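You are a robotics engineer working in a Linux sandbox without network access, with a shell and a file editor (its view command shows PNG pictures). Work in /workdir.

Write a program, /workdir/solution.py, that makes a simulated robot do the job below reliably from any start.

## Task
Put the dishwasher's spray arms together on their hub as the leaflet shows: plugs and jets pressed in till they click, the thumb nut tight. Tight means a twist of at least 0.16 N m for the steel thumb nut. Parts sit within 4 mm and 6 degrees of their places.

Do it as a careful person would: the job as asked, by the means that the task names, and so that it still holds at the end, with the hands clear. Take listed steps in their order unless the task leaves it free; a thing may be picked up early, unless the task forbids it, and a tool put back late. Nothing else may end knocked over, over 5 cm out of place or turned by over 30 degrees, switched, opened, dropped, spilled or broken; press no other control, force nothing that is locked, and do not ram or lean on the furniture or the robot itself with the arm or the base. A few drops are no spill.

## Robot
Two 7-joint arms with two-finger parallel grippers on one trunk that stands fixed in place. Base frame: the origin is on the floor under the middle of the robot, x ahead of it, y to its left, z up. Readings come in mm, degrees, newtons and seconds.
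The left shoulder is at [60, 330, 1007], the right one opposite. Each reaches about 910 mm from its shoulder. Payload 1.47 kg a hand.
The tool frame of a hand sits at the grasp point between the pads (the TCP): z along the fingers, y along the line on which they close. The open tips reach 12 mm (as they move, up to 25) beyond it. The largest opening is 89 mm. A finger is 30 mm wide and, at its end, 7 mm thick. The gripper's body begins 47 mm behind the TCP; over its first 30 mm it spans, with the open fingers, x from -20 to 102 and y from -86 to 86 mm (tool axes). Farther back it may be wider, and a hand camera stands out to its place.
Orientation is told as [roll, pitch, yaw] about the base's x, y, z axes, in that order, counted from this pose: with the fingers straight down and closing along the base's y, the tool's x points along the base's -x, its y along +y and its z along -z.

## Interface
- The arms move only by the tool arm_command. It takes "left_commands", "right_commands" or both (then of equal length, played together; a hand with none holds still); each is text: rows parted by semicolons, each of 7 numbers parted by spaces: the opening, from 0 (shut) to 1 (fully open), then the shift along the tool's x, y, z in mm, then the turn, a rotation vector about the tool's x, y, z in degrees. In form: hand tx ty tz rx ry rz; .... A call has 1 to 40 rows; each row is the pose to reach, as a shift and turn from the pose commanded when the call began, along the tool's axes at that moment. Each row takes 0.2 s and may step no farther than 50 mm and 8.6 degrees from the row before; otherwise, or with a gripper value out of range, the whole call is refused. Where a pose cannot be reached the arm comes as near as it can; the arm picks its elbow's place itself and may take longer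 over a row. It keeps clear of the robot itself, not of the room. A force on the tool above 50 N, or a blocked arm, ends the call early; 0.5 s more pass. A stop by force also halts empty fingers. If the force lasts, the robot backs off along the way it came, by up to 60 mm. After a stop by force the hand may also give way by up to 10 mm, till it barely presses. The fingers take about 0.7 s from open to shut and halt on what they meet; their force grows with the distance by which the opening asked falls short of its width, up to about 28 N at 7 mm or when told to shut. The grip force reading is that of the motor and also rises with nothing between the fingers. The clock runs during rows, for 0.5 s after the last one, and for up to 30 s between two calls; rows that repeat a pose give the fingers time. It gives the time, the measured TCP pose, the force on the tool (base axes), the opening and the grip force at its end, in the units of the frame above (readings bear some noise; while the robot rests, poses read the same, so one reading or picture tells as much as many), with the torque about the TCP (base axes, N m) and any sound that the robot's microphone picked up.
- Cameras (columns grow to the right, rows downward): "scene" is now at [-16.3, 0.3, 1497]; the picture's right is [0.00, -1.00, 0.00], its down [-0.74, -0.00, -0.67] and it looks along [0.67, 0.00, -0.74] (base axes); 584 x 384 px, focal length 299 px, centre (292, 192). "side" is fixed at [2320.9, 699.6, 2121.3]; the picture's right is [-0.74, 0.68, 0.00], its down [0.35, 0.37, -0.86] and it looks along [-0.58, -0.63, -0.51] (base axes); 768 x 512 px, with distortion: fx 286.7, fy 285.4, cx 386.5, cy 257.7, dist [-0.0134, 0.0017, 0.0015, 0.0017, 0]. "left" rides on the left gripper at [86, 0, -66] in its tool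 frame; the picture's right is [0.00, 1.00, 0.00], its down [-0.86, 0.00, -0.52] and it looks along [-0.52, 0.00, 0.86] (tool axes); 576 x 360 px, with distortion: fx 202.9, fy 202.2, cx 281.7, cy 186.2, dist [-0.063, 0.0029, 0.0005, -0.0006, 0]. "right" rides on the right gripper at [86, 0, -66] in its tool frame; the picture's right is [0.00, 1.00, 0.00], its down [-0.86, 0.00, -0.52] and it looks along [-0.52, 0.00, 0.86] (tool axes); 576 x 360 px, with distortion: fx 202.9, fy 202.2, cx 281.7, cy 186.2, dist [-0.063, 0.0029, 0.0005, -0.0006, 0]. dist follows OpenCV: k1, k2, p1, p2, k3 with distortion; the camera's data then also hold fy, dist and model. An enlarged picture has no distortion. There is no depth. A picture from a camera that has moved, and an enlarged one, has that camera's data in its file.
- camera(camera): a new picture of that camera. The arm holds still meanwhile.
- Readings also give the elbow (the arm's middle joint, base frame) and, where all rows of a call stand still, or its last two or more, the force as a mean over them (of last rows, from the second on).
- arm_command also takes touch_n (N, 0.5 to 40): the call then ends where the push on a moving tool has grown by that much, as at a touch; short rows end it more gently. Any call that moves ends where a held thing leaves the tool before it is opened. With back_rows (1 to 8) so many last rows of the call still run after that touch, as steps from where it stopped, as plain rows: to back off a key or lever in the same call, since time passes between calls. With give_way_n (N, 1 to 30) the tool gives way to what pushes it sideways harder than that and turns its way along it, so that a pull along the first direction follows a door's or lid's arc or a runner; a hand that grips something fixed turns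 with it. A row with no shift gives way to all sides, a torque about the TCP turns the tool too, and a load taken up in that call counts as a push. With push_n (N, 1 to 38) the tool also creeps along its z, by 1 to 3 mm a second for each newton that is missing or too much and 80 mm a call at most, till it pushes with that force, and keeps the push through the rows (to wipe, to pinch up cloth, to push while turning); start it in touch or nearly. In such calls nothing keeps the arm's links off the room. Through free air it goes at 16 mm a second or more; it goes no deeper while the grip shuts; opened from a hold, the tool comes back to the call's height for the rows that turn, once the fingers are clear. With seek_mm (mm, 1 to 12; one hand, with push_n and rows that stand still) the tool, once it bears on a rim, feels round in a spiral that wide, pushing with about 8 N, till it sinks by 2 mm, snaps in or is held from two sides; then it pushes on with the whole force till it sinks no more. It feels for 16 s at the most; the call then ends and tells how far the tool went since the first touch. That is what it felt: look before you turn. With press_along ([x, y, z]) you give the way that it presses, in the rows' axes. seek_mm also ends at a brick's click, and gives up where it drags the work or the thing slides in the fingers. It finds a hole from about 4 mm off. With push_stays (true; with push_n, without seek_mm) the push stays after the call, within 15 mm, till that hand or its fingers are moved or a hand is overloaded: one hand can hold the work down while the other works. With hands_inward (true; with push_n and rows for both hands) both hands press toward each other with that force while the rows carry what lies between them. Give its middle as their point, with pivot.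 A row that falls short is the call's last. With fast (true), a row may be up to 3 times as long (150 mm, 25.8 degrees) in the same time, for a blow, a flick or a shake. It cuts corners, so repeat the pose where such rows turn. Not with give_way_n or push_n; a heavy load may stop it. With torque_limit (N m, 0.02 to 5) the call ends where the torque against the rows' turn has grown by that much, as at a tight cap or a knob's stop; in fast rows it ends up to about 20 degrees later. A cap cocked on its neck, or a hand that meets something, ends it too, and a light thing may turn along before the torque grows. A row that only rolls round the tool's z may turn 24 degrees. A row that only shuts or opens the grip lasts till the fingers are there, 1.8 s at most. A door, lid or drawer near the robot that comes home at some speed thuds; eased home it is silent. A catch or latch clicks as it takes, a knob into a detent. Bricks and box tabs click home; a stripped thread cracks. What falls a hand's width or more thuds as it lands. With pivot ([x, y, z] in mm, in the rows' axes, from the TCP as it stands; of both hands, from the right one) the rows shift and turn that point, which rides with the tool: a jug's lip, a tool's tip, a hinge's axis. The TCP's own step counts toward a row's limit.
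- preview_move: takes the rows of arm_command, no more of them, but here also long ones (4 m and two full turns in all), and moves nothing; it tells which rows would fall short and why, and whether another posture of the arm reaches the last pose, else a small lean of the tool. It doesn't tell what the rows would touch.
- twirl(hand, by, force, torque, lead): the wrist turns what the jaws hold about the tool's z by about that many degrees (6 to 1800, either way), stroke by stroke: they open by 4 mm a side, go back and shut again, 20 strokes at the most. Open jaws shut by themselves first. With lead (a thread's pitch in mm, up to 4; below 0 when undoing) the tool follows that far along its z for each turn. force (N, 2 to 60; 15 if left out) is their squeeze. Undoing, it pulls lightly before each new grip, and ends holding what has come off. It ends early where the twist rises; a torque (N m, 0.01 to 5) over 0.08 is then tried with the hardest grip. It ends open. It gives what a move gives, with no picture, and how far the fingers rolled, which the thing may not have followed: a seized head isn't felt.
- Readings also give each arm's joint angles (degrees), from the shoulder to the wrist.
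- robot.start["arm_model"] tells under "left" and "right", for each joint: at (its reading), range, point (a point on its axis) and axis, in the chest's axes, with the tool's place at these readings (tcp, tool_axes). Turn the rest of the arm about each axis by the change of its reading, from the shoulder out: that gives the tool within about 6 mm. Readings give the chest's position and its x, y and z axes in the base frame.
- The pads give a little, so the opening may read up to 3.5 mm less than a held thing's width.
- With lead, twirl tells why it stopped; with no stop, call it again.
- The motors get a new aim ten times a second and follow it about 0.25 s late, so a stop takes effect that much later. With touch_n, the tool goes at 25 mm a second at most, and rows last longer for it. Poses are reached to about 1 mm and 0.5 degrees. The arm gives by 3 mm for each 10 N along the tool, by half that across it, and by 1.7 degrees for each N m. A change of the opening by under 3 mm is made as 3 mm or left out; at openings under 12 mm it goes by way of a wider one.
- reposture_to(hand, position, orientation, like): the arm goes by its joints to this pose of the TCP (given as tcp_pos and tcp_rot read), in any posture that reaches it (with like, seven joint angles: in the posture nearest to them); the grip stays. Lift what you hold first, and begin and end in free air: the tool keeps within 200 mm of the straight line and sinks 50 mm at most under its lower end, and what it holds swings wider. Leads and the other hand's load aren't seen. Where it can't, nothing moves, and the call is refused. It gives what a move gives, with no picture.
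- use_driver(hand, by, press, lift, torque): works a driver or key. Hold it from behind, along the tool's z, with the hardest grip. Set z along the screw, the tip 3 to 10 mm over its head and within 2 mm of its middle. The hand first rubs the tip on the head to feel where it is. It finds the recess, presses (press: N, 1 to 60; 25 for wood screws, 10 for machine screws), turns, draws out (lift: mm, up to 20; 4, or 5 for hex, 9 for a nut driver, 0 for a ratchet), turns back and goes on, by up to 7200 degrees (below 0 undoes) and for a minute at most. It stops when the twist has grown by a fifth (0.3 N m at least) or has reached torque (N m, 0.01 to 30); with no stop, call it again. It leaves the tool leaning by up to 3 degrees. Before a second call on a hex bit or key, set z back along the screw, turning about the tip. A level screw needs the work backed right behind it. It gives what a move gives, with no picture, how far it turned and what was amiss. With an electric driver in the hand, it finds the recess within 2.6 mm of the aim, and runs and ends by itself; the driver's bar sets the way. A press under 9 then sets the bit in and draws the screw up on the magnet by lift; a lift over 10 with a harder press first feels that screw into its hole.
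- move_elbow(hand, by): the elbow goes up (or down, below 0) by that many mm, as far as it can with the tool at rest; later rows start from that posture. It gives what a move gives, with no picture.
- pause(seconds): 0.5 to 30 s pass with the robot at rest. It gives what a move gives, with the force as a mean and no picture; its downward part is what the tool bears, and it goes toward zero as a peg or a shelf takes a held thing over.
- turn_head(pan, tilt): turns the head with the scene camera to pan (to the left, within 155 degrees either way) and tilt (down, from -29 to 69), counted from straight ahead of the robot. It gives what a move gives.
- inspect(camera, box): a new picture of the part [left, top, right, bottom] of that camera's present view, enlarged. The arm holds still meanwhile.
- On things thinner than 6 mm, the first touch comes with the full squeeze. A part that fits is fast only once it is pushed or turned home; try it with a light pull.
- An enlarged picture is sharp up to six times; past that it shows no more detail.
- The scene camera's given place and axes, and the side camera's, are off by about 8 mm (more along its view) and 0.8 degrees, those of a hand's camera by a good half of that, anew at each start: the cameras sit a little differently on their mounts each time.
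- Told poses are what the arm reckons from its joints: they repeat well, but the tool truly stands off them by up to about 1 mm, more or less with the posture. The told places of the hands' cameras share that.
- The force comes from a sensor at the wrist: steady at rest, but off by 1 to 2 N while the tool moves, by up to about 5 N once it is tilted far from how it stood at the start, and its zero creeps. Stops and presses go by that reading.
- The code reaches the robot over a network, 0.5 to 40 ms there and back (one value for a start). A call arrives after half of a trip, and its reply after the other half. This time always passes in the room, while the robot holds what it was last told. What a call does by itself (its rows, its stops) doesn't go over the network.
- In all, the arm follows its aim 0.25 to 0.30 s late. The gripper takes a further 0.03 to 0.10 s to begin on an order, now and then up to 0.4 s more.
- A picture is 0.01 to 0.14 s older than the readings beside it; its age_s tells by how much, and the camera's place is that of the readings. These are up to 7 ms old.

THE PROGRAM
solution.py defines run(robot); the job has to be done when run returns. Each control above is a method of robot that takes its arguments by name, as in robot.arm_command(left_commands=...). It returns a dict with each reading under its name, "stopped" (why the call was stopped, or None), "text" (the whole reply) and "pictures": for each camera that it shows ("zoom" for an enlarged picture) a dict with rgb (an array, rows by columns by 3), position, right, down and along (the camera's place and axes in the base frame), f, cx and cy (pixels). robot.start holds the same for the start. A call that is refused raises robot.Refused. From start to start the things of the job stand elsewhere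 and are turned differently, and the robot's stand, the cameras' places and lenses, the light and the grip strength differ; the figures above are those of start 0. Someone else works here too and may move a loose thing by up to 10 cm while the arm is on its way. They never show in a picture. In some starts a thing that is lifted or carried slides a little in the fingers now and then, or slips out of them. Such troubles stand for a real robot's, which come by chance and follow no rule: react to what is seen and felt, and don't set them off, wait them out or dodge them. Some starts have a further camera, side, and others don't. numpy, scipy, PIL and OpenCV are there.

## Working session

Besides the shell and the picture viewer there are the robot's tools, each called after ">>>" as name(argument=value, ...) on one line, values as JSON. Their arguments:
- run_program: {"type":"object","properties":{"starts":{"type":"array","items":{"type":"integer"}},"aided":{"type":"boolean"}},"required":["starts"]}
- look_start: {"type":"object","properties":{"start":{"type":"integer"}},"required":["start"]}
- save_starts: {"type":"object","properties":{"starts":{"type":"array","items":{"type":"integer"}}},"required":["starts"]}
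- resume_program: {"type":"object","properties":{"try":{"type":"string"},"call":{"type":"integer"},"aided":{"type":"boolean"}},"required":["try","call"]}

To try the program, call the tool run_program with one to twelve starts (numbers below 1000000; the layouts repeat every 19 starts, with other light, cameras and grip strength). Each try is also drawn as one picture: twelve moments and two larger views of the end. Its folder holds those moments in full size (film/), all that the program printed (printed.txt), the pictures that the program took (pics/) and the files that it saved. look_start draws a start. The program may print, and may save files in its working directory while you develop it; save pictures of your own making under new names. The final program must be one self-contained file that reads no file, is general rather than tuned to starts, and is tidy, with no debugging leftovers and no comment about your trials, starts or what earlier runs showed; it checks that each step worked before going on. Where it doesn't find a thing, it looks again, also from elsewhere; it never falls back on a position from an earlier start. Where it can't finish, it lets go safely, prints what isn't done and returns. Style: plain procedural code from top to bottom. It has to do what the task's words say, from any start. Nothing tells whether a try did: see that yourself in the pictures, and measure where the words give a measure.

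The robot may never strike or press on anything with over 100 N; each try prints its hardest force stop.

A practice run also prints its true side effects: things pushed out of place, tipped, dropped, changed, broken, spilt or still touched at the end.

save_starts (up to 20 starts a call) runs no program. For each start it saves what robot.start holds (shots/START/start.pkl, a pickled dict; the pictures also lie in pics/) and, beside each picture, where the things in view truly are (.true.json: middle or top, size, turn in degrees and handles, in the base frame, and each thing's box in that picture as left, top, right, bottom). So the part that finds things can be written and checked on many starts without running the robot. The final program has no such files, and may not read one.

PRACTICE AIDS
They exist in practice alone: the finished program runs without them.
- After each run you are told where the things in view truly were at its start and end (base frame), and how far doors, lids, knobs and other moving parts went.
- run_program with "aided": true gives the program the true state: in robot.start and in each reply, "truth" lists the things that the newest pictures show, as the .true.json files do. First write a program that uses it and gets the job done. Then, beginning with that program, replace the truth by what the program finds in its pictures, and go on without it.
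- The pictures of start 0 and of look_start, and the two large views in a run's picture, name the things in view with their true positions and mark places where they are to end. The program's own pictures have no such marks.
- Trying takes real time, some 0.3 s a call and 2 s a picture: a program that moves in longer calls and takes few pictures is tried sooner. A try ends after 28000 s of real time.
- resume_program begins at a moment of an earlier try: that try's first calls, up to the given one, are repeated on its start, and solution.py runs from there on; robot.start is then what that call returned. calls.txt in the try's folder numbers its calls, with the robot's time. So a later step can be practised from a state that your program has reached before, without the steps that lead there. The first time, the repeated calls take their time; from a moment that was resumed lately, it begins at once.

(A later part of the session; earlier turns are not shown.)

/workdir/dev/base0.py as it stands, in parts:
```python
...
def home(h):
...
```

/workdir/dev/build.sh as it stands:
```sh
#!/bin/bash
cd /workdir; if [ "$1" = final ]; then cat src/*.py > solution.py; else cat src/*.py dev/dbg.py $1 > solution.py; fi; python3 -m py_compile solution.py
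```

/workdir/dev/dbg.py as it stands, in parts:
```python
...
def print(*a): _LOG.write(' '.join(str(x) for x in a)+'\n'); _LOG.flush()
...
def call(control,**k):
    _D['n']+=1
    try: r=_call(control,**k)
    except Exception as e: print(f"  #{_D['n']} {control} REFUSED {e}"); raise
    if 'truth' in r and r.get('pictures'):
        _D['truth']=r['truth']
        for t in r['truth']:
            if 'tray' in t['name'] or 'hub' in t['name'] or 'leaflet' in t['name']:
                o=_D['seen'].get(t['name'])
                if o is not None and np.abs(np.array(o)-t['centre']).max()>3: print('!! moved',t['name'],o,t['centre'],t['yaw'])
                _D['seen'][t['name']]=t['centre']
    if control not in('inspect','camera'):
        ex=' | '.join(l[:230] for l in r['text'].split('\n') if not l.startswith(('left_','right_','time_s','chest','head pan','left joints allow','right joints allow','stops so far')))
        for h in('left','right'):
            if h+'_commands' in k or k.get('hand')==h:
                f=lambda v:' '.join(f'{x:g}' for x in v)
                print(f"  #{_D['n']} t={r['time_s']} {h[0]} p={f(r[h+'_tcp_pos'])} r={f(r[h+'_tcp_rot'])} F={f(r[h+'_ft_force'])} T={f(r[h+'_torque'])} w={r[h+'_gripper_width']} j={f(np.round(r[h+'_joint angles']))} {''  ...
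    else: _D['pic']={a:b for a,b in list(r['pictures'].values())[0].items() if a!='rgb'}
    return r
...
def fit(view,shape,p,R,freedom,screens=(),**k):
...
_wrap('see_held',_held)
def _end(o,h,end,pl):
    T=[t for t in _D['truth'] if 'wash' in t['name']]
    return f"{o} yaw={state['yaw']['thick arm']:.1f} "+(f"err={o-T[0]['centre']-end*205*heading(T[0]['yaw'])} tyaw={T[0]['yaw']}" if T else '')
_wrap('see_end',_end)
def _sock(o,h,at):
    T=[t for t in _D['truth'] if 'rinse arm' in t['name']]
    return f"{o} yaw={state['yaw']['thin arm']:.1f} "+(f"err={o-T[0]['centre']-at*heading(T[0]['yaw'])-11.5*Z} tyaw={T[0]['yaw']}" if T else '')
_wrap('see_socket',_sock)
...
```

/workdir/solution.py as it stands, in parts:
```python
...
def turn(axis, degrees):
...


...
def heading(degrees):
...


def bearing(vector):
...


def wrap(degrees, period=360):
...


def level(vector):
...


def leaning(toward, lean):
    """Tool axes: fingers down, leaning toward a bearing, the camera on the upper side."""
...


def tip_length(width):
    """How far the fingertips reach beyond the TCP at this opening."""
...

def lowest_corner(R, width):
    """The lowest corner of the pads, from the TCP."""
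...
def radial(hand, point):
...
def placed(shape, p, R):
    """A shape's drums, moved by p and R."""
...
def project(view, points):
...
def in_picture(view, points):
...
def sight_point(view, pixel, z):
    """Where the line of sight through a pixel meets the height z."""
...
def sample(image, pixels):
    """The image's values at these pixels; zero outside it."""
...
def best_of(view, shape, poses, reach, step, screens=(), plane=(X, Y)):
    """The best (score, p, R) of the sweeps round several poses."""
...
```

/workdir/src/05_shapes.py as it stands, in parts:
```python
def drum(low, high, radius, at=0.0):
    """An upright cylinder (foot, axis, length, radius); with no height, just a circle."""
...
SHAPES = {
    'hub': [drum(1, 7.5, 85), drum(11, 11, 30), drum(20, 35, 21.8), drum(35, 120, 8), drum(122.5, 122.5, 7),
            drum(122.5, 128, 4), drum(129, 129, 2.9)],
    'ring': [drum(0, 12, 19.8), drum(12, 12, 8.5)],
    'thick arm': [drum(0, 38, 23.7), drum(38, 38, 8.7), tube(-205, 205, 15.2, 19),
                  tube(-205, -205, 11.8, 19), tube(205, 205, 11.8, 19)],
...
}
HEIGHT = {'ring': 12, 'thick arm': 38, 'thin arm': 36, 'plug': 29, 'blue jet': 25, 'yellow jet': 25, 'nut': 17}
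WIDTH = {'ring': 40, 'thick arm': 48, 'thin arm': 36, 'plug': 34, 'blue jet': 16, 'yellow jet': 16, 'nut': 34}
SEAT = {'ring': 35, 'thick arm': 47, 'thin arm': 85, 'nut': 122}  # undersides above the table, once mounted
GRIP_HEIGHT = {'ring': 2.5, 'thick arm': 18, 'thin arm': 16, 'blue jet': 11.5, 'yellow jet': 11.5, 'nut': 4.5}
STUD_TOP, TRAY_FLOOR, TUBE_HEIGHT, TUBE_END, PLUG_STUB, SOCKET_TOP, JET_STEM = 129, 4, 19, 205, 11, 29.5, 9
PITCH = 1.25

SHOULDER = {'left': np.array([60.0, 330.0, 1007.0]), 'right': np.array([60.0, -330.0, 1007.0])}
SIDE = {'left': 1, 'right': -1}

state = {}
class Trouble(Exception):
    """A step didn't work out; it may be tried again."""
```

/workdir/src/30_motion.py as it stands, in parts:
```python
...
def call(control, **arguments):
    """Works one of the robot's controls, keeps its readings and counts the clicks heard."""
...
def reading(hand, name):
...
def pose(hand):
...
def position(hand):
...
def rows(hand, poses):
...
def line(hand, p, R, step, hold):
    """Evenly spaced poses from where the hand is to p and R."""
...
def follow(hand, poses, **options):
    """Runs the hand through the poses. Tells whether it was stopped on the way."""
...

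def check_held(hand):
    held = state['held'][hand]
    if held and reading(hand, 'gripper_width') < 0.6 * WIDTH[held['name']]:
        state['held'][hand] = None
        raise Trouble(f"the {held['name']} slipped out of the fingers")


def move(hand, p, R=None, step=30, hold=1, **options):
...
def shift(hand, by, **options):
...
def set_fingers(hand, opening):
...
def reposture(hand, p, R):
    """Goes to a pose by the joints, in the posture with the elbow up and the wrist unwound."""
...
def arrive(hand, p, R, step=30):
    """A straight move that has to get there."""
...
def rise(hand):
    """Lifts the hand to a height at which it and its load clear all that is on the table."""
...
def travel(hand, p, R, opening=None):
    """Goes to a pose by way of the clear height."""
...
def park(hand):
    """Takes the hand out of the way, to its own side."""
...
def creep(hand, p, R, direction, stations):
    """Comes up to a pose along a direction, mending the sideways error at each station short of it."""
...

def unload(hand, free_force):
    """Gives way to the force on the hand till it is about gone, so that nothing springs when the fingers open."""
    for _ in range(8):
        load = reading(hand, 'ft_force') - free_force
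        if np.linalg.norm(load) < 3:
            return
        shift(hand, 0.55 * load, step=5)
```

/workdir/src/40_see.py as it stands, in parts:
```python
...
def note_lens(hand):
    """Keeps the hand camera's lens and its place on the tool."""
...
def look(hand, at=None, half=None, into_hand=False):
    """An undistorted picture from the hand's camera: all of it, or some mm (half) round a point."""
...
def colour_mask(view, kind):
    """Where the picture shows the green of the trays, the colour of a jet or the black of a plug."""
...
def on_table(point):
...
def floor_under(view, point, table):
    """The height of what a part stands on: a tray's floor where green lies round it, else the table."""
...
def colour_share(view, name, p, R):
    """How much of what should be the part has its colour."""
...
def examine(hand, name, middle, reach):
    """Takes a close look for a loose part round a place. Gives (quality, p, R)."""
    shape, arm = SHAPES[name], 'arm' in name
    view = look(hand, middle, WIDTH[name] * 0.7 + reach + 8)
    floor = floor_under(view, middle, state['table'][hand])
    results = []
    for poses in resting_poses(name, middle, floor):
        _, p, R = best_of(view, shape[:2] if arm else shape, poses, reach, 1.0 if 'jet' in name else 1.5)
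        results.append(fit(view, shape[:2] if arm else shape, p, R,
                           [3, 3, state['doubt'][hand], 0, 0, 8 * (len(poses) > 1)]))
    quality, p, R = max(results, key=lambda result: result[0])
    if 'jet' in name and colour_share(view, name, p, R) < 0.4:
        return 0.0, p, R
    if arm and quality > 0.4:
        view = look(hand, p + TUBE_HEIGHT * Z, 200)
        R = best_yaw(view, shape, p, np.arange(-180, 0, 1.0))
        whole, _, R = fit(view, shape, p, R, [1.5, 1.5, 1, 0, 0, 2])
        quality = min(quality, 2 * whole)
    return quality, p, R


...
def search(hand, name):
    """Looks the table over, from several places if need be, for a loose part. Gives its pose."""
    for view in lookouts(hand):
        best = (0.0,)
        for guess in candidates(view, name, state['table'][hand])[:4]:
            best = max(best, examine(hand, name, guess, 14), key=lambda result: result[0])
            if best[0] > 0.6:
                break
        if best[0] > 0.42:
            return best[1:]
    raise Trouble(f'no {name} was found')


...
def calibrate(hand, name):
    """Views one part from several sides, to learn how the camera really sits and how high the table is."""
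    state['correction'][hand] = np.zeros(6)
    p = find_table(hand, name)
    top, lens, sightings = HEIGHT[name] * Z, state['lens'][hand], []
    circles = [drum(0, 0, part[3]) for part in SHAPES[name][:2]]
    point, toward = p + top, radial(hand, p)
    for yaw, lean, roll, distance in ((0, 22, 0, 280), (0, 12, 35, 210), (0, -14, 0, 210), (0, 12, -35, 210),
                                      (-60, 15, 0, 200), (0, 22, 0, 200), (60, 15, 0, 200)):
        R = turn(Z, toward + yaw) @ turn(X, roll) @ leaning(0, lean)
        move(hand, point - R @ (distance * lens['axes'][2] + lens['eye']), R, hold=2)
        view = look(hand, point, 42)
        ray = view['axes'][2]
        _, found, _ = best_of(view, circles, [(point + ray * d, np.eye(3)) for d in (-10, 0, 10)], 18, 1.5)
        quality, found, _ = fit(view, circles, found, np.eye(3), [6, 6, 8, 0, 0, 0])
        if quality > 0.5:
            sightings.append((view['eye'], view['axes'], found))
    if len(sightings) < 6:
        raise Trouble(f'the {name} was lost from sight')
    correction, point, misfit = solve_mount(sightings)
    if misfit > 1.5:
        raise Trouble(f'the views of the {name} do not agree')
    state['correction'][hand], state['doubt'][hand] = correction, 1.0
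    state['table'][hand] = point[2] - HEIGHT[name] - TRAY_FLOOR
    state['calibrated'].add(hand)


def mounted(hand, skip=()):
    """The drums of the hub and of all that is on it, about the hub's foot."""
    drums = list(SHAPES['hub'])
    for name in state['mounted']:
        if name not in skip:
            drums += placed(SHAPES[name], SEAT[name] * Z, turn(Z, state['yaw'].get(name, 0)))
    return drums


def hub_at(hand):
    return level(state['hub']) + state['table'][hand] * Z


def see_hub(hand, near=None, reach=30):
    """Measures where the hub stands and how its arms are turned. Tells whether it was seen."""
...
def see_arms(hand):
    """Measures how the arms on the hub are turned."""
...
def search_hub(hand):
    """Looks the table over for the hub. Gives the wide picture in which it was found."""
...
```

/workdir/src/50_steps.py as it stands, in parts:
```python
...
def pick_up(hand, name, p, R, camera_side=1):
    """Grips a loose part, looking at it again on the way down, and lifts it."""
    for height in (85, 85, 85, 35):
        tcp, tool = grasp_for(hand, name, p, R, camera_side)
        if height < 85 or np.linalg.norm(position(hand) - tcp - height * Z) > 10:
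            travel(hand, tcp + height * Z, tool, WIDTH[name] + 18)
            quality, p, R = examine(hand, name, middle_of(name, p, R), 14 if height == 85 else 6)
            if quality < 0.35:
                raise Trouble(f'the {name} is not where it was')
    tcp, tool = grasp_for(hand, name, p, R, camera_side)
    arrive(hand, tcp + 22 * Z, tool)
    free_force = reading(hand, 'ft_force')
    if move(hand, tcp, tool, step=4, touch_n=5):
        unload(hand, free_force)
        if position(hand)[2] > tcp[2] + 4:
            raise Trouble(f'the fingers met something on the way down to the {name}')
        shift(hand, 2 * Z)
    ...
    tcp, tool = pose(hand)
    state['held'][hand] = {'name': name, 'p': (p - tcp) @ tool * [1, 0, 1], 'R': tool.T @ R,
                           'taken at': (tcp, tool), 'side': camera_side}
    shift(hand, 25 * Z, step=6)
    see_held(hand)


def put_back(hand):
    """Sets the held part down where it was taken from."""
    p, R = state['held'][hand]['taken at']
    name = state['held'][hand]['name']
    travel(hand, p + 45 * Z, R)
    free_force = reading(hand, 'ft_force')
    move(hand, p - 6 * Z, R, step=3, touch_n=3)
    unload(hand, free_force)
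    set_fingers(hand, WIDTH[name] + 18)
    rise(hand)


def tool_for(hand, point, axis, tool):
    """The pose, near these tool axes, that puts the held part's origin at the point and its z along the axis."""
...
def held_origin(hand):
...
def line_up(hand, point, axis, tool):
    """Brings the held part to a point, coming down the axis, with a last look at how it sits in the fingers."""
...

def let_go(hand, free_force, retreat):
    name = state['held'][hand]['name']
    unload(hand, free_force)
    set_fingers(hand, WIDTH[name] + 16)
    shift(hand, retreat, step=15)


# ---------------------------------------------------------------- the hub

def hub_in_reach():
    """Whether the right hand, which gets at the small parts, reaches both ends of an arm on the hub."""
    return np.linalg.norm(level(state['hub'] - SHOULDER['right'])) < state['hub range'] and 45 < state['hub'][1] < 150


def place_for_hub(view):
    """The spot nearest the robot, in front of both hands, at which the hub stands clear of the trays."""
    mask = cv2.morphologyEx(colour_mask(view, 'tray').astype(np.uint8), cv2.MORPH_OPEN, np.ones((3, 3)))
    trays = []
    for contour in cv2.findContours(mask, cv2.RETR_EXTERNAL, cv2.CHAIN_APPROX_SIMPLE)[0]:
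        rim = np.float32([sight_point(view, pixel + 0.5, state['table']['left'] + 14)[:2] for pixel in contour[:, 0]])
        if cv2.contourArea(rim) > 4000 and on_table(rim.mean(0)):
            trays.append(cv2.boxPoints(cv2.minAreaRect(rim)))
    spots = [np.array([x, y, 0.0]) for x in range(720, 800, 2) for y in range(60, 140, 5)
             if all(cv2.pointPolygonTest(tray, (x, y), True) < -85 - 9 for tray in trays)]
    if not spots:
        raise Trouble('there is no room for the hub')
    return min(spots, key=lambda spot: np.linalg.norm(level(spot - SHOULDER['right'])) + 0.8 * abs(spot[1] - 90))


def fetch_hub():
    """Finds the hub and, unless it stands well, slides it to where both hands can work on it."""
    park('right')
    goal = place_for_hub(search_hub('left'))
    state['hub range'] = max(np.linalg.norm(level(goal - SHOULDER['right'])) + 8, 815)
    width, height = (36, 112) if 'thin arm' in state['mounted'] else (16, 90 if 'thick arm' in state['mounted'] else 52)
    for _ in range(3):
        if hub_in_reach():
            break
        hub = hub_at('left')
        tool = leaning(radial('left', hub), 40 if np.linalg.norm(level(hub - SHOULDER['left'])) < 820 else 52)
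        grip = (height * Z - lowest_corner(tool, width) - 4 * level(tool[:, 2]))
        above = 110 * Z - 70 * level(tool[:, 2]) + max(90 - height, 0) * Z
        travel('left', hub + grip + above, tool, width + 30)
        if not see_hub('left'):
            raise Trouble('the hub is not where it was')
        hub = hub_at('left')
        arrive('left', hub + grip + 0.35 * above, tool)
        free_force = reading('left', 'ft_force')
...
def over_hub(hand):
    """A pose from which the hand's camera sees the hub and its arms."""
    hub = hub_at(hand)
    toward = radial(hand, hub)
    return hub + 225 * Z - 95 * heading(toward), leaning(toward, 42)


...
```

```bash
cd /workdir; python3 - <<'E'
p='src/50_steps.py'; s=open(p).read()
head=s[:s.index("# ---------------------------------------------------------------- the hub")]
new='''# ---------------------------------------------------------------- the hub

def hub_in_reach():
    """Whether the right hand, which gets at the small parts, reaches both ends of an arm on the hub."""
    return np.linalg.norm(level(state['hub'] - SHOULDER['right'])) < state['hub range'] and 45 < state['hub'][1] < 150


def place_for_hub(view):
    """The spot nearest the robot, in front of both hands, at which the hub stands clear of the trays."""
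    mask = cv2.morphologyEx(colour_mask(view, 'tray').astype(np.uint8), cv2.MORPH_OPEN, np.ones((3, 3)))
    trays = []
    for contour in cv2.findContours(mask, cv2.RETR_EXTERNAL, cv2.CHAIN_APPROX_SIMPLE)[0]:
        rim = np.float32([sight_point(view, pixel + 0.5, state['table']['left'] + 14)[:2] for pixel in contour[:, 0]])
        if cv2.contourArea(rim) > 4000 and on_table(rim.mean(0)):
            trays.append(cv2.boxPoints(cv2.minAreaRect(rim)))
    spots = [np.array([x, y, 0.0]) for x in range(720, 800, 2) for y in range(60, 140, 5)
             if all(cv2.pointPolygonTest(tray, (x, y), True) < -HUB_RADIUS - 9 for tray in trays)]
    if not spots:
        raise Trouble('there is no room for the hub')
    return min(spots, key=lambda spot: np.linalg.norm(level(spot - SHOULDER['right'])) + 0.8 * abs(spot[1] - 90))


def lose_hub(what):
    state['hub known'] = False
    raise Trouble(f'{what} is not where it was')


def grip_hub(hand):
    """Grips the hub by its spindle, or by the thin arm's boss. Gives the TCP from the hub's foot and the way out."""
    width, height = (36, 112) if 'thin arm' in state['mounted'] else (16, 90 if 'thick arm' in state['mounted'] else 52)
    hub = hub_at(hand)
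    tool = leaning(radial(hand, hub), 40 if np.linalg.norm(level(hub - SHOULDER[hand])) < 820 else 52)
    grip = height * Z - lowest_corner(tool, width) - 4 * level(tool[:, 2])
    way_out = (110 + max(90 - height, 0)) * Z - 70 * level(tool[:, 2])
    travel(hand, hub + grip + way_out, tool, width + 30)
    if not see_hub(hand):
        lose_hub('the hub')
    hub = hub_at(hand)
    if (move(hand, hub + grip + 0.35 * way_out, tool, step=8, touch_n=6)
            or move(hand, hub + grip, tool, step=5, touch_n=6) or abs(set_fingers(hand, 0) - width) > 4):
        let_go(hand, way_out, 30)
        lose_hub('the hub')
    return grip, way_out


def fetch_hub():
    """Finds the hub and, unless it stands well, slides it to where both hands can work on it."""
    park('right')
    goal = place_for_hub(search_hub('left'))
    state['hub range'] = max(np.linalg.norm(level(goal - SHOULDER['right'])) + 8, 815)
    for _ in range(3):
        if hub_in_reach():
            break
        grip, way_out = grip_hub('left')
        hub = state['hub']
        corner = np.array([goal[0], hub[1], 0] if goal[0] > hub[0] else [hub[0], goal[1], 0])
        for spot, tolerance in ((corner, 15), (goal, 3)):
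            for _ in range(6):
                lack = level(spot + grip - position('left'))
                if np.linalg.norm(lack) < tolerance or shift('left', lack, step=8):
                    break
        let_go('left', way_out, 30)
        if not see_hub('left', level(goal) + state['table']['left'] * Z):
            lose_hub('the hub')
    if not hub_in_reach():
        raise Trouble('the hub could not be brought into reach')
    state['hub known'] = True
    if 'thick arm' in state['mounted']:
        survey_hub('left')


def confirm_hub(hand):
    """Measures the hub from where the hand is; if it has been moved, it will have to be fetched again."""
    if not (see_hub(hand) and hub_in_reach()):
        lose_hub('the hub')


def survey_hub(hand):
    """Looks down on the hub and measures where it stands and how its arms are turned."""
    hub = hub_at(hand)
    toward = radial(hand, hub)
    travel(hand, hub + 225 * Z - 95 * heading(toward), leaning(toward, 42))
    confirm_hub(hand)
    see_arms(hand)


def turn_arm(name, yaw):
    """Swings an arm on the hub to a yaw, with the left hand's fingers astride it."""
    if name == 'thin arm':
        radius, width = 135, 12
    else:
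        radius, width = (226, 34) if 'thin arm' in state['mounted'] else (170, 31)
    centre = hub_at('left') + (SEAT[name] + HEIGHT[name] / 2) * Z
    poses = []
    for angle in np.linspace(state['yaw'][name], yaw, 2 + min(int(abs(yaw - state['yaw'][name]) / 1.5), 36)):
        roll = turn(heading(angle), 20 + max(-95 - min(yaw, state['yaw'][name]), 0))
        tool = roll @ leaning(angle, 25)
        poses.append((centre - radius * heading(angle) - roll @ (7 * Z) - lowest_corner(tool, width), tool))
    park('right')
    p, R = poses[0]
    travel('left', p - 70 * R[:, 2], R, width + 18)
    if move('left', p, R, step=6, touch_n=4):
        shift('left', -70 * R[:, 2])
        lose_hub(f'the {name}')
    set_fingers('left', width + 2)
    follow('left', poses[1:] + poses[-1:] * 2)
    set_fingers('left', width + 14)
    shift('left', -70 * poses[-1][1][:, 2], step=12)
    survey_hub('left')


def working_yaw():
    """Square to the right arm's reach, an arm on the hub has both ends equally near."""
    return radial('right', state['hub']) - 90


def prepare(hand, arm=None):
    """Sees to it that the hub stands well, the arm to be worked on lies well and the other hand is out of the way."""
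    if not state['hub known']:
        if state['held']['left']:
            put_back('left')
        fetch_hub()
    if arm and abs(state['yaw'][arm] - working_yaw()) > 7:
        turn_arm(arm, working_yaw())
    park(OTHER[hand])


def take(hand, name):
    """Finds a part and picks it up, unless the hand holds it already."""
    if state['held'][hand]:
        return
    p, R = search(hand, name)
    if 'arm' in name:
        state.setdefault('lay', wrap(bearing(R[:, 0]) + 90, 180) - 90)
    if name == 'plug':
        end = max(state['open ends'], key=lambda end: end * -R[1, 2])
        pick_up(hand, name, p, R, -end)
    else:
        pick_up(hand, name, p, R)


# ---------------------------------------------------------------- the leaflet's steps

def over_stud(hand, name, tool):
    """Brings the held part to just above the stud."""
    p, R = tool_for(hand, hub_at(hand) + (STUD_TOP + 28) * Z, Z, tool)
    aside = 45 * R[:, 1] if 'arm' in name else 0
    travel(hand, p - 50 * heading(bearing(R[:, 2])) + aside, R)
    confirm_hub(hand)
    line_up(hand, hub_at(hand) + (STUD_TOP + 3) * Z, Z, tool)


def thread_on(hand, name):
    """Slides the ring or an arm down the spindle and lets it go."""
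    take(hand, name)
    yaw = state['yaw'].get('thick arm', working_yaw())
    tool = leaning(radial(hand, state['hub']), 40) if name == 'ring' else leaning(yaw, 25)
    over_stud(hand, name, tool)
    # The spindle would meet the gripper's body before the ring is quite down; it slides the rest by itself.
    bottom = state['table'][hand] + SEAT[name] + (10 if name == 'ring' else 0)
    note_free_force(hand)
    shift(hand, (bottom - held_origin(hand)[2]) * Z, step=5, touch_n=7)
    unload(hand)
    if held_origin(hand)[2] > state['table'][hand] + 105:
        rise(hand)
        raise Trouble(f'the {name} did not go onto the spindle')
    if not shift(hand, 9 * tool[:, 1], step=2, touch_n=3):
        rise(hand)
        lose_hub('the spindle')
    let_go(hand, 30 * Z - 40 * tool[:, 2])
    state['mounted'].append(name)
    state['yaw'][name] = yaw


def mount(hand, name):
    """Puts the ring or an arm on the hub and checks that it lies on its seat."""
    prepare(hand, 'thick arm' if name == 'thin arm' and not state['held'][hand] else None)
    if name not in state['mounted']:
        thread_on(hand, name)
    survey_hub(hand)
    p = hub_at(hand) + SEAT[name] * Z
    view = look(hand, p + HEIGHT[name] * Z, 40)
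    quality, q, _ = fit(view, SHAPES[name][:2], p, np.eye(3), [2, 2, 4, 0, 0, 0],
                        placed(SHAPES['hub'], hub_at(hand), np.eye(3)))
    if quality < 0.3 or abs(q[2] - p[2]) > 4:
        raise Trouble(f'the {name} does not sit on the hub')


def outward(end):
    """The direction from the hub to the thick arm's right (1) or left (-1) end."""
    return end * heading(state['yaw']['thick arm'])


def mouth_at(hand, end):
    return hub_at(hand) + (SEAT['thick arm'] + TUBE_HEIGHT) * Z + TUBE_END * outward(end)


def see_end(hand, end):
    """Measures an end of the thick arm and notes whether it is open. Gives the middle of its mouth."""
    hub = mouth_at(hand, 0)
    view = look(hand, mouth_at(hand, end), 60)
    turns = [turn(Z, bearing(outward(end)) + a) @ turn(Y, 90) for a in np.arange(-12, 12.1, 0.5)]
    brightness = np.asarray(view['rgb'], np.float32).max(2)
    for plugged, shape in ((True, PLUGGED_END), (False, OPEN_END)):
        _, p, R = best_of(view, shape, [(hub + TUBE_END * R[:, 2], R) for R in turns], 6 if plugged else 3, 1.5)
        quality, p, R = fit(view, shape, p, R, [2, 2, 1, 0, 0, 0.5], span=2.0)
        beyond, steel = (np.median(sample(brightness, project(view, np.array(
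            [p + R @ [0, across, along + k] for across in range(-10, 11, 5) for k in (-3, 0, 3)])))) for along in (9, -30))
        if quality > 0.4 and (beyond < 0.55 * steel or not plugged):
            state['open ends'] = state['open ends'] - {end} if plugged else state['open ends'] | {end}
            state['yaw']['thick arm'] = bearing(end * (p - hub))
            return p
    lose_hub('the end of the thick arm')


def plug_tool():
    """Tool axes for holding a plug at either end: leaning over from the right arm's side, the camera to the left."""
    return turn(outward(1), 43) @ leaning(bearing(outward(-1)), 0)


def start_plug():
    """Sticks a plug into an open end of the thick arm."""
    prepare('right', 'thick arm')
    take('right', 'plug')
    end = -state['held']['right']['side']
    p, R = tool_for('right', mouth_at('right', end), outward(end), plug_tool())
    travel('right', p - 65 * R[:, 2] - 45 * R[:, 0], R)
    mouth = see_end('right', end)
    if end not in state['open ends']:
        put_back('right')
        raise Trouble('that end has its plug already')
    out = outward(end)
    p, R = tool_for('right', mouth + 25 * out, out, plug_tool())
    arrive('right', p - 50 * R[:, 2], R)
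    line_up('right', mouth + 3 * out, out, plug_tool())
    note_free_force('right')
    touched = shift('right', -20 * out, step=2, touch_n=5)
    if not touched or (mouth - held_origin('right')) @ out < 6.5:
        unload('right')
        shift('right', 30 * out, step=8)
        raise Trouble('the plug did not go into the tube')
    let_go('right', -65 * R[:, 2])
    state['open ends'] -= {end}


def fit_plugs():
    """Sticks both plugs in and presses them home, one hand against the other, so that the hub isn't pushed away."""
    while state['open ends']:
        start_plug()
    if not state['hub known']:
        prepare('left', 'thick arm')
    for hand in HANDS:
        end = -SIDE[hand]
        out = outward(end)
        if hand == 'left':
            tool = leaning(bearing(-out), 25)
        else:
            tool = turn(out, 45) @ turn(np.cross(Z, out), 6) @ leaning(bearing(-out), 0)
        corner = max((tool @ [x, 0, tip_length(0) - 0.5] for x in (-15, 15)), key=lambda c: -c @ out)
        travel(hand, mouth_at(hand, end) + 54 * out - corner - 75 * tool[:, 2], tool, 40)
        back = see_end(hand, end) + 19 * out
        if state['open ends']:
            raise Trouble('a plug is not in its tube')
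        set_fingers(hand, 0)
        creep(hand, back - corner - 2 * Z + 6 * out, tool, -out, (20, 8, 0))
    touched = [shift(hand, 15 * outward(SIDE[hand]), step=2, touch_n=3) for hand in HANDS]
    for force in (18, 26, 32, 38) if all(touched) else ():
        # The right arm, at full stretch, is the softer one and has farther to go for the same force.
        both_follow({hand: line(hand, position(hand) + 3 * (hand == 'right') * outward(-1), None, 3, 9)[:10]
                     for hand in HANDS}, push_n=force, hands_inward=True)
        if state['clicks'] >= 2:
            break
    both_follow({hand: [(position(hand) + k * outward(-SIDE[hand]), pose(hand)[1]) for k in range(8, 65, 8)]
                 for hand in HANDS})
    for hand in HANDS:
        shift(hand, -60 * pose(hand)[1][:, 2])
        park(hand)
    if not all(touched):
        lose_hub('a plug')
    if state['clicks'] < 2:
        raise Trouble('a plug did not click')


def socket_at(hand, at):
    return hub_at(hand) + (SEAT['thin arm'] + SOCKET_TOP) * Z + at * heading(state['yaw']['thin arm'])


def see_socket(hand, at, name):
    """Measures a socket of the thin arm and notes whether its jet is in it. Gives the middle of its mouth."""
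    hub = socket_at(hand, 0)
    view = look(hand, socket_at(hand, at) + 5 * Z, 40)
    turns = np.degrees(np.arange(-24, 25, 4) / abs(at)) + state['yaw']['thin arm']
    for filled, shape in ((True, FILLED_SOCKET), (False, EMPTY_SOCKET)):
        _, p, R = best_of(view, shape, [(hub + at * heading(yaw), np.eye(3)) for yaw in turns], 4, 0.7)
        quality, p, R = fit(view, shape, p, R, [2, 2, 1, 0, 0, 0], span=1.0)
        if quality > 0.45 and (not filled or colour_share(view, name, p - 8 * Z, R) > 0.4):
            state['filled'] = state['filled'] | {at} if filled else state['filled'] - {at}
            state['yaw']['thin arm'] = bearing((p - hub) * at)
            return p
    lose_hub('a socket of the thin arm')


def start_jet(name, at):
    """Sticks a jet into the socket that lies so far along the thin arm."""
    take('right', name)
    toward = radial('right', socket_at('right', at))
    tool = leaning(toward, 40)
    travel('right', *tool_for('right', socket_at('right', at) + 35 * Z - 40 * heading(toward), Z, tool))
    mouth = see_socket('right', at, name)
    if at in state['filled']:
        put_back('right')
        return
    line_up('right', mouth + 3 * Z, Z, tool)
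    note_free_force('right')
    touched = shift('right', -26 * Z, step=2, touch_n=4)
    if not touched or mouth[2] - held_origin('right')[2] < 5.5 + abs(at) / 45:
        unload('right')
        shift('right', 30 * Z, step=8)
        raise Trouble(f'the {name} did not go into its socket')
    let_go('right', 32 * Z)
    state['filled'] |= {at}


def press_jet(hand, name, at, forces):
    """Presses on a jet's top with shut fingers, harder and harder, till it clicks."""
    mouth = socket_at(hand, at)
    tool = leaning(radial(hand, mouth), np.clip(0.13 * (np.linalg.norm(level(mouth - SHOULDER[hand])) - 490), 15, 40))
    travel(hand, mouth + 34 * Z - lowest_corner(tool, 0), tool, 32)
    mouth = see_socket(hand, at, name)
    if at not in state['filled']:
        raise Trouble(f'the {name} is not in its socket')
    set_fingers(hand, 0)
    creep(hand, mouth + 21 * Z - lowest_corner(tool, 0), tool, -Z, (4, 0))
    note_free_force(hand)
    for force in forces if shift(hand, -20 * Z, step=2, touch_n=4) else ():
        follow(hand, [pose(hand)] * 10, push_n=min(force + state['free force'][hand][2], 38),
               press_along=(-Z @ pose(hand)[1]).tolist())
        if state['clicks']:
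            break
    unload(hand)
    shift(hand, 35 * Z, step=10)


def fit_jet(name, at):
    """Puts a jet into its socket and presses it home. A hard push would tip the hub, so the other hand holds it then."""
    prepare('right', 'thin arm')
    if at not in state['filled']:
        start_jet(name, at)
    press_jet('right', name, at, (16, 23, 29))
    if not state['clicks']:
        hand = 'right' if at > 0 else 'left'
        park('right')
        _, way_out = grip_hub(OTHER[hand])
        shift(OTHER[hand], -14 * Z, step=3)
        press_jet(hand, name, at, (26, 33, 38, 38))
        park(hand)
        let_go(OTHER[hand], way_out, 30)
    if not state['clicks']:
        raise Trouble(f'the {name} did not click')


def nut_pose(angle):
    """The right hand's pose for gripping the nut on the stud, swung round it by an angle."""
    tool = leaning(radial('right', state['nut']) + angle, 40)
    return state['nut'] + GRIP_HEIGHT['nut'] * Z - lowest_corner(tool, WIDTH['nut']) - 2 * level(tool[:, 2]), tool


def regrip_nut(angle):
    """Swings the open fingers round the nut and shuts them on it. Gives the twist that is read with them open."""
    now = wrap(bearing(pose('right')[1][:, 2]) - radial('right', state['nut']))
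    poses = [nut_pose(a) for a in np.linspace(now, angle, 2 + int(abs(angle - now) / 7))[1:]]
    follow('right', poses + poses[-1:] * 2)
    note_free_force('right')
    free_twist = twist_on_nut()
    if abs(set_fingers('right', 0) - WIDTH['nut']) > 4:
        set_fingers('right', 50)
        state['mounted'].remove('nut')
        lose_hub('the nut')
    return free_twist


def twist_on_nut():
    """The torque with which the right hand turns the nut home, as the wrist reads it."""
    lever = (position('right') - state['nut']) / 1000
    return (reading('right', 'torque') + np.cross(lever, reading('right', 'ft_force')))[2]


def turn_nut(degrees, sink, **options):
    """Turns the gripped nut clockwise while sinking by some mm. Tells whether the hand was stopped."""
    (p, R), axis = pose('right'), state['nut']
    poses = [(axis + turn(Z, -degrees * k) @ (p - axis) - sink * k * Z, turn(Z, -degrees * k) @ R)
             for k in np.linspace(0, 1, 2 + int(degrees / 5.5))[1:]]
    return follow('right', poses + poses[-1:] * 2, **options)


def release_nut(sunk):
    """Opens the fingers. The load that they lose tells how far the nut's axis was off."""
    load = reading('right', 'ft_force')
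    set_fingers('right', 48)
    state['nut'] = state['nut'] + np.clip(0.3 * level(load - reading('right', 'ft_force')), -1.5, 1.5)
    state['nut'][2] = max(state['nut'][2] - sunk, state['table']['right'] + SEAT['nut'])


def start_nut():
    """Sets the nut on the stud and gives it a first turn."""
    take('right', 'nut')
    over_stud('right', 'nut', leaning(radial('right', state['hub']) + 30, 40))
    if not shift('right', -12 * Z, step=1.5, touch_n=3):
        rise('right')
        lose_hub('the stud')
    state['nut'] = held_origin('right')
    turn_nut(70, 2.0)
    release_nut(0)
    state['mounted'].append('nut')


def tighten_nut():
    """Turns the nut on in small steps. Tells whether the twist came to well over what is asked."""
    free_twist, twist = regrip_nut(15), 0
    for _ in range(16):
        turn_nut(1.5, 0)
        twist = max(twist, twist_on_nut() - free_twist)
        if twist > 2 * TIGHT:
            break
    release_nut(0)
    return twist > 1.4 * TIGHT


def screw_nut():
    """Turns the nut down the stud, nearly a quarter turn at a time, till it is tight."""
    prepare('right')
    if 'nut' not in state['mounted']:
        start_nut()
    else:
        survey_hub('right')
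        state['nut'] = level(state['hub']) + state['nut'][2] * Z
        p, R = nut_pose(0)
        travel('right', p + 45 * Z, R, 48)
        move('right', p, R, step=5, touch_n=6)
    for _ in range(45):
        regrip_nut(40)
        stopped = turn_nut(80, PITCH * 80 / 360, torque_limit=1.5 * TIGHT)
        release_nut(PITCH * 80 / 360)
        if stopped and tighten_nut():
            shift('right', 50 * Z)
            return
    regrip_nut(0)
    if not shift('right', 20 * Z, step=2, touch_n=4):
        p, R = pose('right')
        state['held']['right'] = {'name': 'nut', 'p': (state['nut'] + 20 * Z - p) @ R, 'R': R.T}
        state['mounted'].remove('nut')
    raise Trouble('the nut did not get tight')


def square_arms():
    """Lays the arms on the hub in line with each other, as the leaflet draws them."""
    prepare('left')
    survey_hub('left')
    for name in ('thick arm', 'thin arm') * 2:
        yaw = state['lay'] if name == 'thick arm' else state['yaw']['thick arm']
        if abs(state['yaw'][name] - yaw) > 2:
            turn_arm(name, yaw)
    if abs(state['yaw']['thin arm'] - state['yaw']['thick arm']) > 3:
        raise Trouble('the arms are not in line')


def attempt(what, step, *arguments):
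    """Tries a step several times. Tells whether it worked."""
    state['clicks'] = 0
    for _ in range(7):
        try:
            for hand in HANDS:
                if not state['held'][hand] and not state['opening'][hand] and reading(hand, 'gripper_width') > 3:
                    let_go(hand, 40 * Z)
            step(*arguments)
            return True
        except (Trouble, state['robot'].Refused) as trouble:
            print(f'{what}: {trouble}')
    return False


def fresh_state(robot):
    state.update({'robot': robot, 'readings': dict(robot.start), 'clicks': 0, 'lens': {},
                  'opening': dict.fromkeys(HANDS, 88.8), 'held': dict.fromkeys(HANDS),
                  'free force': dict.fromkeys(HANDS, np.zeros(3)), 'correction': dict.fromkeys(HANDS, np.zeros(6)),
                  'table': dict.fromkeys(HANDS, 740.0), 'doubt': dict.fromkeys(HANDS, 6.0),
                  'hub known': False, 'mounted': [], 'yaw': {}, 'open ends': {1, -1}, 'filled': set()})


def get_ready():
    for hand in HANDS:
        note_lens(hand)
    for hand in HANDS:
        reposture(hand, np.array([500.0, 300.0 * SIDE[hand], 980.0]), leaning(0, 15))


def clear_hands():
    for hand in HANDS:
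        if state['held'][hand]:
            put_back(hand)
        park(hand)


def run(robot):
    fresh_state(robot)
    steps = [('getting ready', get_ready),
             ('checking the right camera', calibrate, 'right', 'ring'),
             ('checking the left camera', calibrate, 'left', 'thick arm'),
             ('the bearing ring', mount, 'right', 'ring'),
             ('the thick arm', mount, 'left', 'thick arm'),
             ('the plugs', fit_plugs),
             ('the thin arm', mount, 'left', 'thin arm'),
             ('the right blue jet', fit_jet, 'blue jet', 170),
             ('the left blue jet', fit_jet, 'blue jet', -170),
             ('the right yellow jet', fit_jet, 'yellow jet', 80),
             ('the left yellow jet', fit_jet, 'yellow jet', -80),
             ('the thumb nut', screw_nut),
             ('lining the arms up', square_arms)]
    for index, step in enumerate(steps):
        if not attempt(*step):
            print('Not done: ' + ', '.join(step[0] for step in steps[index:]))
            break
    attempt('clearing the hands', clear_hands)
'''
head=head.replace('''    free_force = reading(hand, 'ft_force')
    if move(hand, tcp, tool, step=4, touch_n=5):
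        unload(hand, free_force)''','''    note_free_force(hand)
    if move(hand, tcp, tool, step=4, touch_n=5):
        unload(hand)''').replace('''    p, R = state['held'][hand]['taken at']
    name = state['held'][hand]['name']
    travel(hand, p + 45 * Z, R)
    free_force = reading(hand, 'ft_force')
    move(hand, p - 6 * Z, R, step=3, touch_n=3)
    unload(hand, free_force)
    set_fingers(hand, WIDTH[name] + 18)
    rise(hand)''','''    p, R = state['taken at'][hand]
    park(OTHER[hand])
    travel(hand, p + 45 * Z, R)
    note_free_force(hand)
    move(hand, p - 6 * Z, R, step=3, touch_n=3)
    let_go(hand, 45 * Z)''').replace('''tool.T @ R,
                           'taken at': (tcp, tool), 'side': camera_side}''',"""tool.T @ R, 'side': camera_side}
    state['taken at'][hand] = tcp, tool""").replace('''def let_go(hand, free_force, retreat):
    name = state['held'][hand]['name']
    unload(hand, free_force)
    set_fingers(hand, WIDTH[name] + 16)
''','''def let_go(hand, retreat, wider=16):
    unload(hand)
    set_fingers(hand, reading(hand, 'gripper_width') + wider)
''')
new=new.replace("'clicks': 0, 'lens': {},","'clicks': 0, 'lens': {}, 'taken at': {},")
new=new.replace('''    hub = hub_at(hand)
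    if (move(''','''    hub = hub_at(hand)
    note_free_force(hand)
    if (move(''')
open(p,'w').write(head+new)

p='src/30_motion.py'; s=open(p).read()
s=s[:s.index("def unload(")]+'''def note_free_force(hand):
    state['free force'][hand] = reading(hand, 'ft_force')


def unload(hand):
    """Gives way to the force on the hand till it is about gone, so that nothing springs when the fingers open."""
    for _ in range(8):
        load = reading(hand, 'ft_force') - state['free force'][hand]
        if np.linalg.norm(load) < 3:
            return
        shift(hand, 0.55 * load, step=5)
'''
s=s.replace('''def check_held(hand):''','''def both_follow(paths, **options):
    call('arm_command', **{hand + '_commands': rows(hand, paths[hand]) for hand in HANDS}, **options)


def check_held(hand):''')
open(p,'w').write(s)

p='src/05_shapes.py'; s=open(p).read()
s=s.replace("HEIGHT = {","""OPEN_END = [drum(-150, 0, 15.2), drum(0, 0, 11.8)]
PLUGGED_END = [drum(-150, 5, 15.2), drum(1, 17, 16.8), drum(19, 19, 15)]
EMPTY_SOCKET = [drum(0, 0, 8.2), drum(0, 0, 4.9)]
FILLED_SOCKET = [drum(1, 12, 8), drum(17, 17, 5), drum(17, 17, 1.5)]
HEIGHT = {""",1)
s=s.replace("""STUD_TOP, TRAY_FLOOR, TUBE_HEIGHT, TUBE_END, PLUG_STUB, SOCKET_TOP, JET_STEM = 129, 4, 19, 205, 11, 29.5, 9
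PITCH = 1.25
""","""HUB_RADIUS, STUD_TOP, TRAY_FLOOR, TUBE_HEIGHT, TUBE_END, PLUG_STUB, SOCKET_TOP = 85, 129, 4, 19, 205, 11, 29.5
PITCH = 1.25
TIGHT = 0.16  # N m
""").replace("SIDE = {'left': 1, 'right': -1}","HANDS = ('right', 'left')\nSIDE = {'left': 1, 'right': -1}\nOTHER = {'left': 'right', 'right': 'left'}")
open(p,'w').write(s)

p='src/40_see.py'; s=open(p).read()
s=s.replace("    state['calibrated'].add(hand)\n","")
s=s[:s.index("def mounted(")]+s[s.index("def hub_at("):]
s=s.replace("    state['correction'][hand] = np.zeros(6)\n","    park(OTHER[hand])\n    state['correction'][hand] = np.zeros(6)\n")
s=s.replace("""    floor = floor_under(view, middle, state['table'][hand])
""","""    if not in_picture(view, np.array([middle + WIDTH[name] / 2 * heading(a) for a in range(0, 360, 45)])).all():
        return 0.0, middle, np.eye(3)
    floor = floor_under(view, middle, state['table'][hand])
""")
s=s.replace("if best[0] > 0.42:","if best[0] > 0.4:")
s=s.replace("""    hub = hub_at(hand)
    view = look(hand, hub + 90 * Z, 220)
""","""    if 'thick arm' not in state['mounted']:
        return
    hub = hub_at(hand)
    view = look(hand, hub + 90 * Z, 220)
""")
open(p,'w').write(s)
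p='dev/dbg.py'; s=open(p).read()
s=s.replace("def _end(o,h,end,pl):","def _end(o,h,end):").replace("def _sock(o,h,at):","def _sock(o,h,at,n):").replace("'stops so far'","'stops so far','left joints','right joints'")
s=s.replace('''return f"{o} yaw={state['yaw']['thick arm']:.1f} "''','''return f"{o} open={state['open ends']} yaw={state['yaw']['thick arm']:.1f} "''').replace('''return f"{o} yaw={state['yaw']['thin arm']:.1f} "''','''return f"{o} {at in state['filled']} yaw={state['yaw']['thin arm']:.1f} "''')
open(p,'w').write(s)
E
python3 -m pyflakes --version; dev/build.sh final; python3 -m pyflakes solution.py; awk 'length>120{print FILENAME": "FNR}' src/*.py; dev/build.sh
for r in 021 022_start3 022_start9 022_start10 022_start18; do python3 - $r <<'E'
import sys,glob,re,numpy as np
L=open(glob.glob(f'/workdir/runs/{sys.argv[1]}*')[0]+'/log.txt').read().split('\n')
mouth=None
for l in L:
    m=re.match(r'> \d+ see_socket right (-?\d+) q=\S+ \[ *(\S+) +(\S+) +([\d.]+)',l)
    if m: at=int(m[1]); mouth=float(m[4]); n=0
    m=re.search(r'jet mid=\[ *(\S+) +(\S+) +([\d.]+)',l)
    if m: mid=np.array([float(m[1]),float(m[3])])
    m=re.match(r'  #\d+ t=\S+ r p=\S+ \S+ (\S+) r=\S+ (\S+) ',l)
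    if m and mouth:
        n+=1
        if n==6:
            a=np.radians(float(m[2])); z=float(m[1])-mid[1]*np.cos(a)+mid[0]*np.sin(a)-12.5; print(at,round(mouth-z,1),'STOP' if 'stopped' in l else '',end='; '); mouth=None
print()
E
done
```

```text
src/50_steps.py: 295
src/50_steps.py: 432
170 14.7 ; -170 14.9 ; 80 10.7 STOP; -80 10.6 STOP; 
170 15.0 ; -170 14.6 ; 80 10.4 STOP; -80 9.9 STOP; 
170 14.1 ; -170 13.5 ; 80 8.4 STOP; -80 9.3 STOP; -80 10.2 STOP; -80 9.5 STOP; -80 3.8 STOP; -80 10.9 STOP; 
170 14.7 ; -170 14.3 ; 80 10.1 STOP; -80 10.1 STOP; 
170 13.1 ; -170 13.4 ; -170 13.4 ; 80 8.9 STOP; -80 8.9 STOP; 
python3.13: No module named pyflakes
python3.13: No module named pyflakes
```

```bash
cd /workdir; python3 - <<'E'
p='src/50_steps.py'; s=open(p).read()
def rep(a,b):
    global s
    assert s.count(a)==1,(a,s.count(a)); s=s.replace(a,b)
rep("< 5.5 + abs(at) / 45:","< 3 + abs(at) / 24:  # the arm tips a little under the touch")
rep("touched = shift('right', -20 * out","touched = shift('right', -26 * out")
rep("shift('right', 30 * out, step=8)","shift('right', 35 * out, step=8)")
rep("""        both_follow({hand: line(hand, position(hand) + 3 * (hand == 'right') * outward(-1), None, 3, 9)[:10]
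                     for hand in HANDS}, push_n=force, hands_inward=True)""","""        p, R = pose('right')
        both_follow({'right': [(p + 3 * outward(-1), R)] * 10, 'left': [pose('left')] * 10},
                    push_n=force, hands_inward=True)""")
rep("prepare(hand, 'thick arm' if name == 'thin arm' and not state['held'][hand] else None)","prepare(hand, 'thick arm' if name == 'thin arm' else None)")
rep("    if arm and abs(","    if arm and not state['held']['left'] and abs(")
rep("""        set_fingers('right', 50)
        state['mounted'].remove('nut')
        lose_hub('the nut')""","""        set_fingers('right', 48)
        lose_hub('the nut')""")
rep("""    else:
        survey_hub('right')
        state['nut'] = level(state['hub']) + state['nut'][2] * Z
        p, R = nut_pose(0)
        travel('right', p + 45 * Z, R, 48)
        move('right', p, R, step=5, touch_n=6)
""","""    else:
        return_to_nut()
""")
rep('''def tighten_nut():''','''def return_to_nut():
    """Brings the fingers back round a nut that was left on the stud."""
    survey_hub('right')
    state['nut'] = level(state['hub']) + state['nut'][2] * Z
    p, R = nut_pose(0)
    travel('right', p + 45 * Z, R, 48)
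    move('right', p, R, step=5, touch_n=6)
    width = set_fingers('right', 0)
    set_fingers('right', 48)
    if abs(width - WIDTH['nut']) > 4:
        state['mounted'].remove('nut')
        raise Trouble('the nut is not on the stud')


def tighten_nut():''')
rep("""        beyond, steel = (np.median(sample(brightness, project(view, np.array(
            [p + R @ [0, across, along + k] for across in range(-10, 11, 5) for k in (-3, 0, 3)])))) for along in (9, -30))
""","""        patch = p + np.array([[0, across, along] for across in range(-10, 11, 5) for along in (-3, 0, 3)]) @ R.T
        beyond, steel = (np.median(sample(brightness, project(view, patch + along * R[:, 2]))) for along in (9, -30))
""")
rep('''"""Puts a jet into its socket and presses it home. A hard push would tip the hub, so the other hand holds it then."""''','''"""Puts a jet into its socket and presses it home. For a hard push the other hand keeps the hub from tipping."""''')
open(p,'w').write(s)
E
cat > dev/lint.py <<'E'
import ast,builtins,sys
src=''.join(open(f).read() for f in sorted(__import__('glob').glob('/workdir/src/*.py')))
t=ast.parse(src); top=set()
for n in t.body:
    if isinstance(n,(ast.FunctionDef,ast.ClassDef)): top.add(n.name)
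    elif isinstance(n,ast.Assign): top|={x.id for a in n.targets for x in ast.walk(a) if isinstance(x,ast.Name)}
    elif isinstance(n,(ast.Import,ast.ImportFrom)): top|={(a.asname or a.name) for a in n.names}
used={x.id for x in ast.walk(t) if isinstance(x,ast.Name) and isinstance(x.ctx,ast.Load)}
print('unused top:',top-used)
for n in t.body:
    if isinstance(n,ast.FunctionDef):
        st={x.id for x in ast.walk(n) if isinstance(x,ast.Name) and isinstance(x.ctx,ast.Store)}|{x.arg for x in ast.walk(n) if isinstance(x,ast.arg)}|{x.name for x in ast.walk(n) if isinstance(x,(ast.FunctionDef,ast.ExceptHandler))}
        ld={x.id for x in ast.walk(n) if isinstance(x,ast.Name) and isinstance(x.ctx,ast.Load)}
        u=ld-st-top-set(dir(builtins)); d=st-ld-{'_',n.name,None}; sh=(st-{n.name})&top
        if u or d or sh: print(n.name,'undefined',u,'unused',d,'shadows',sh)
print('long:',[i+1 for i,l in enumerate(src.split('\n')) if len(l)>120],'lines',src.count('\n'))
E
python3 dev/lint.py; dev/build.sh
```

```text
unused top: {'run'}
call undefined set() unused set() shadows {'line'}
long: [] lines 1349
```

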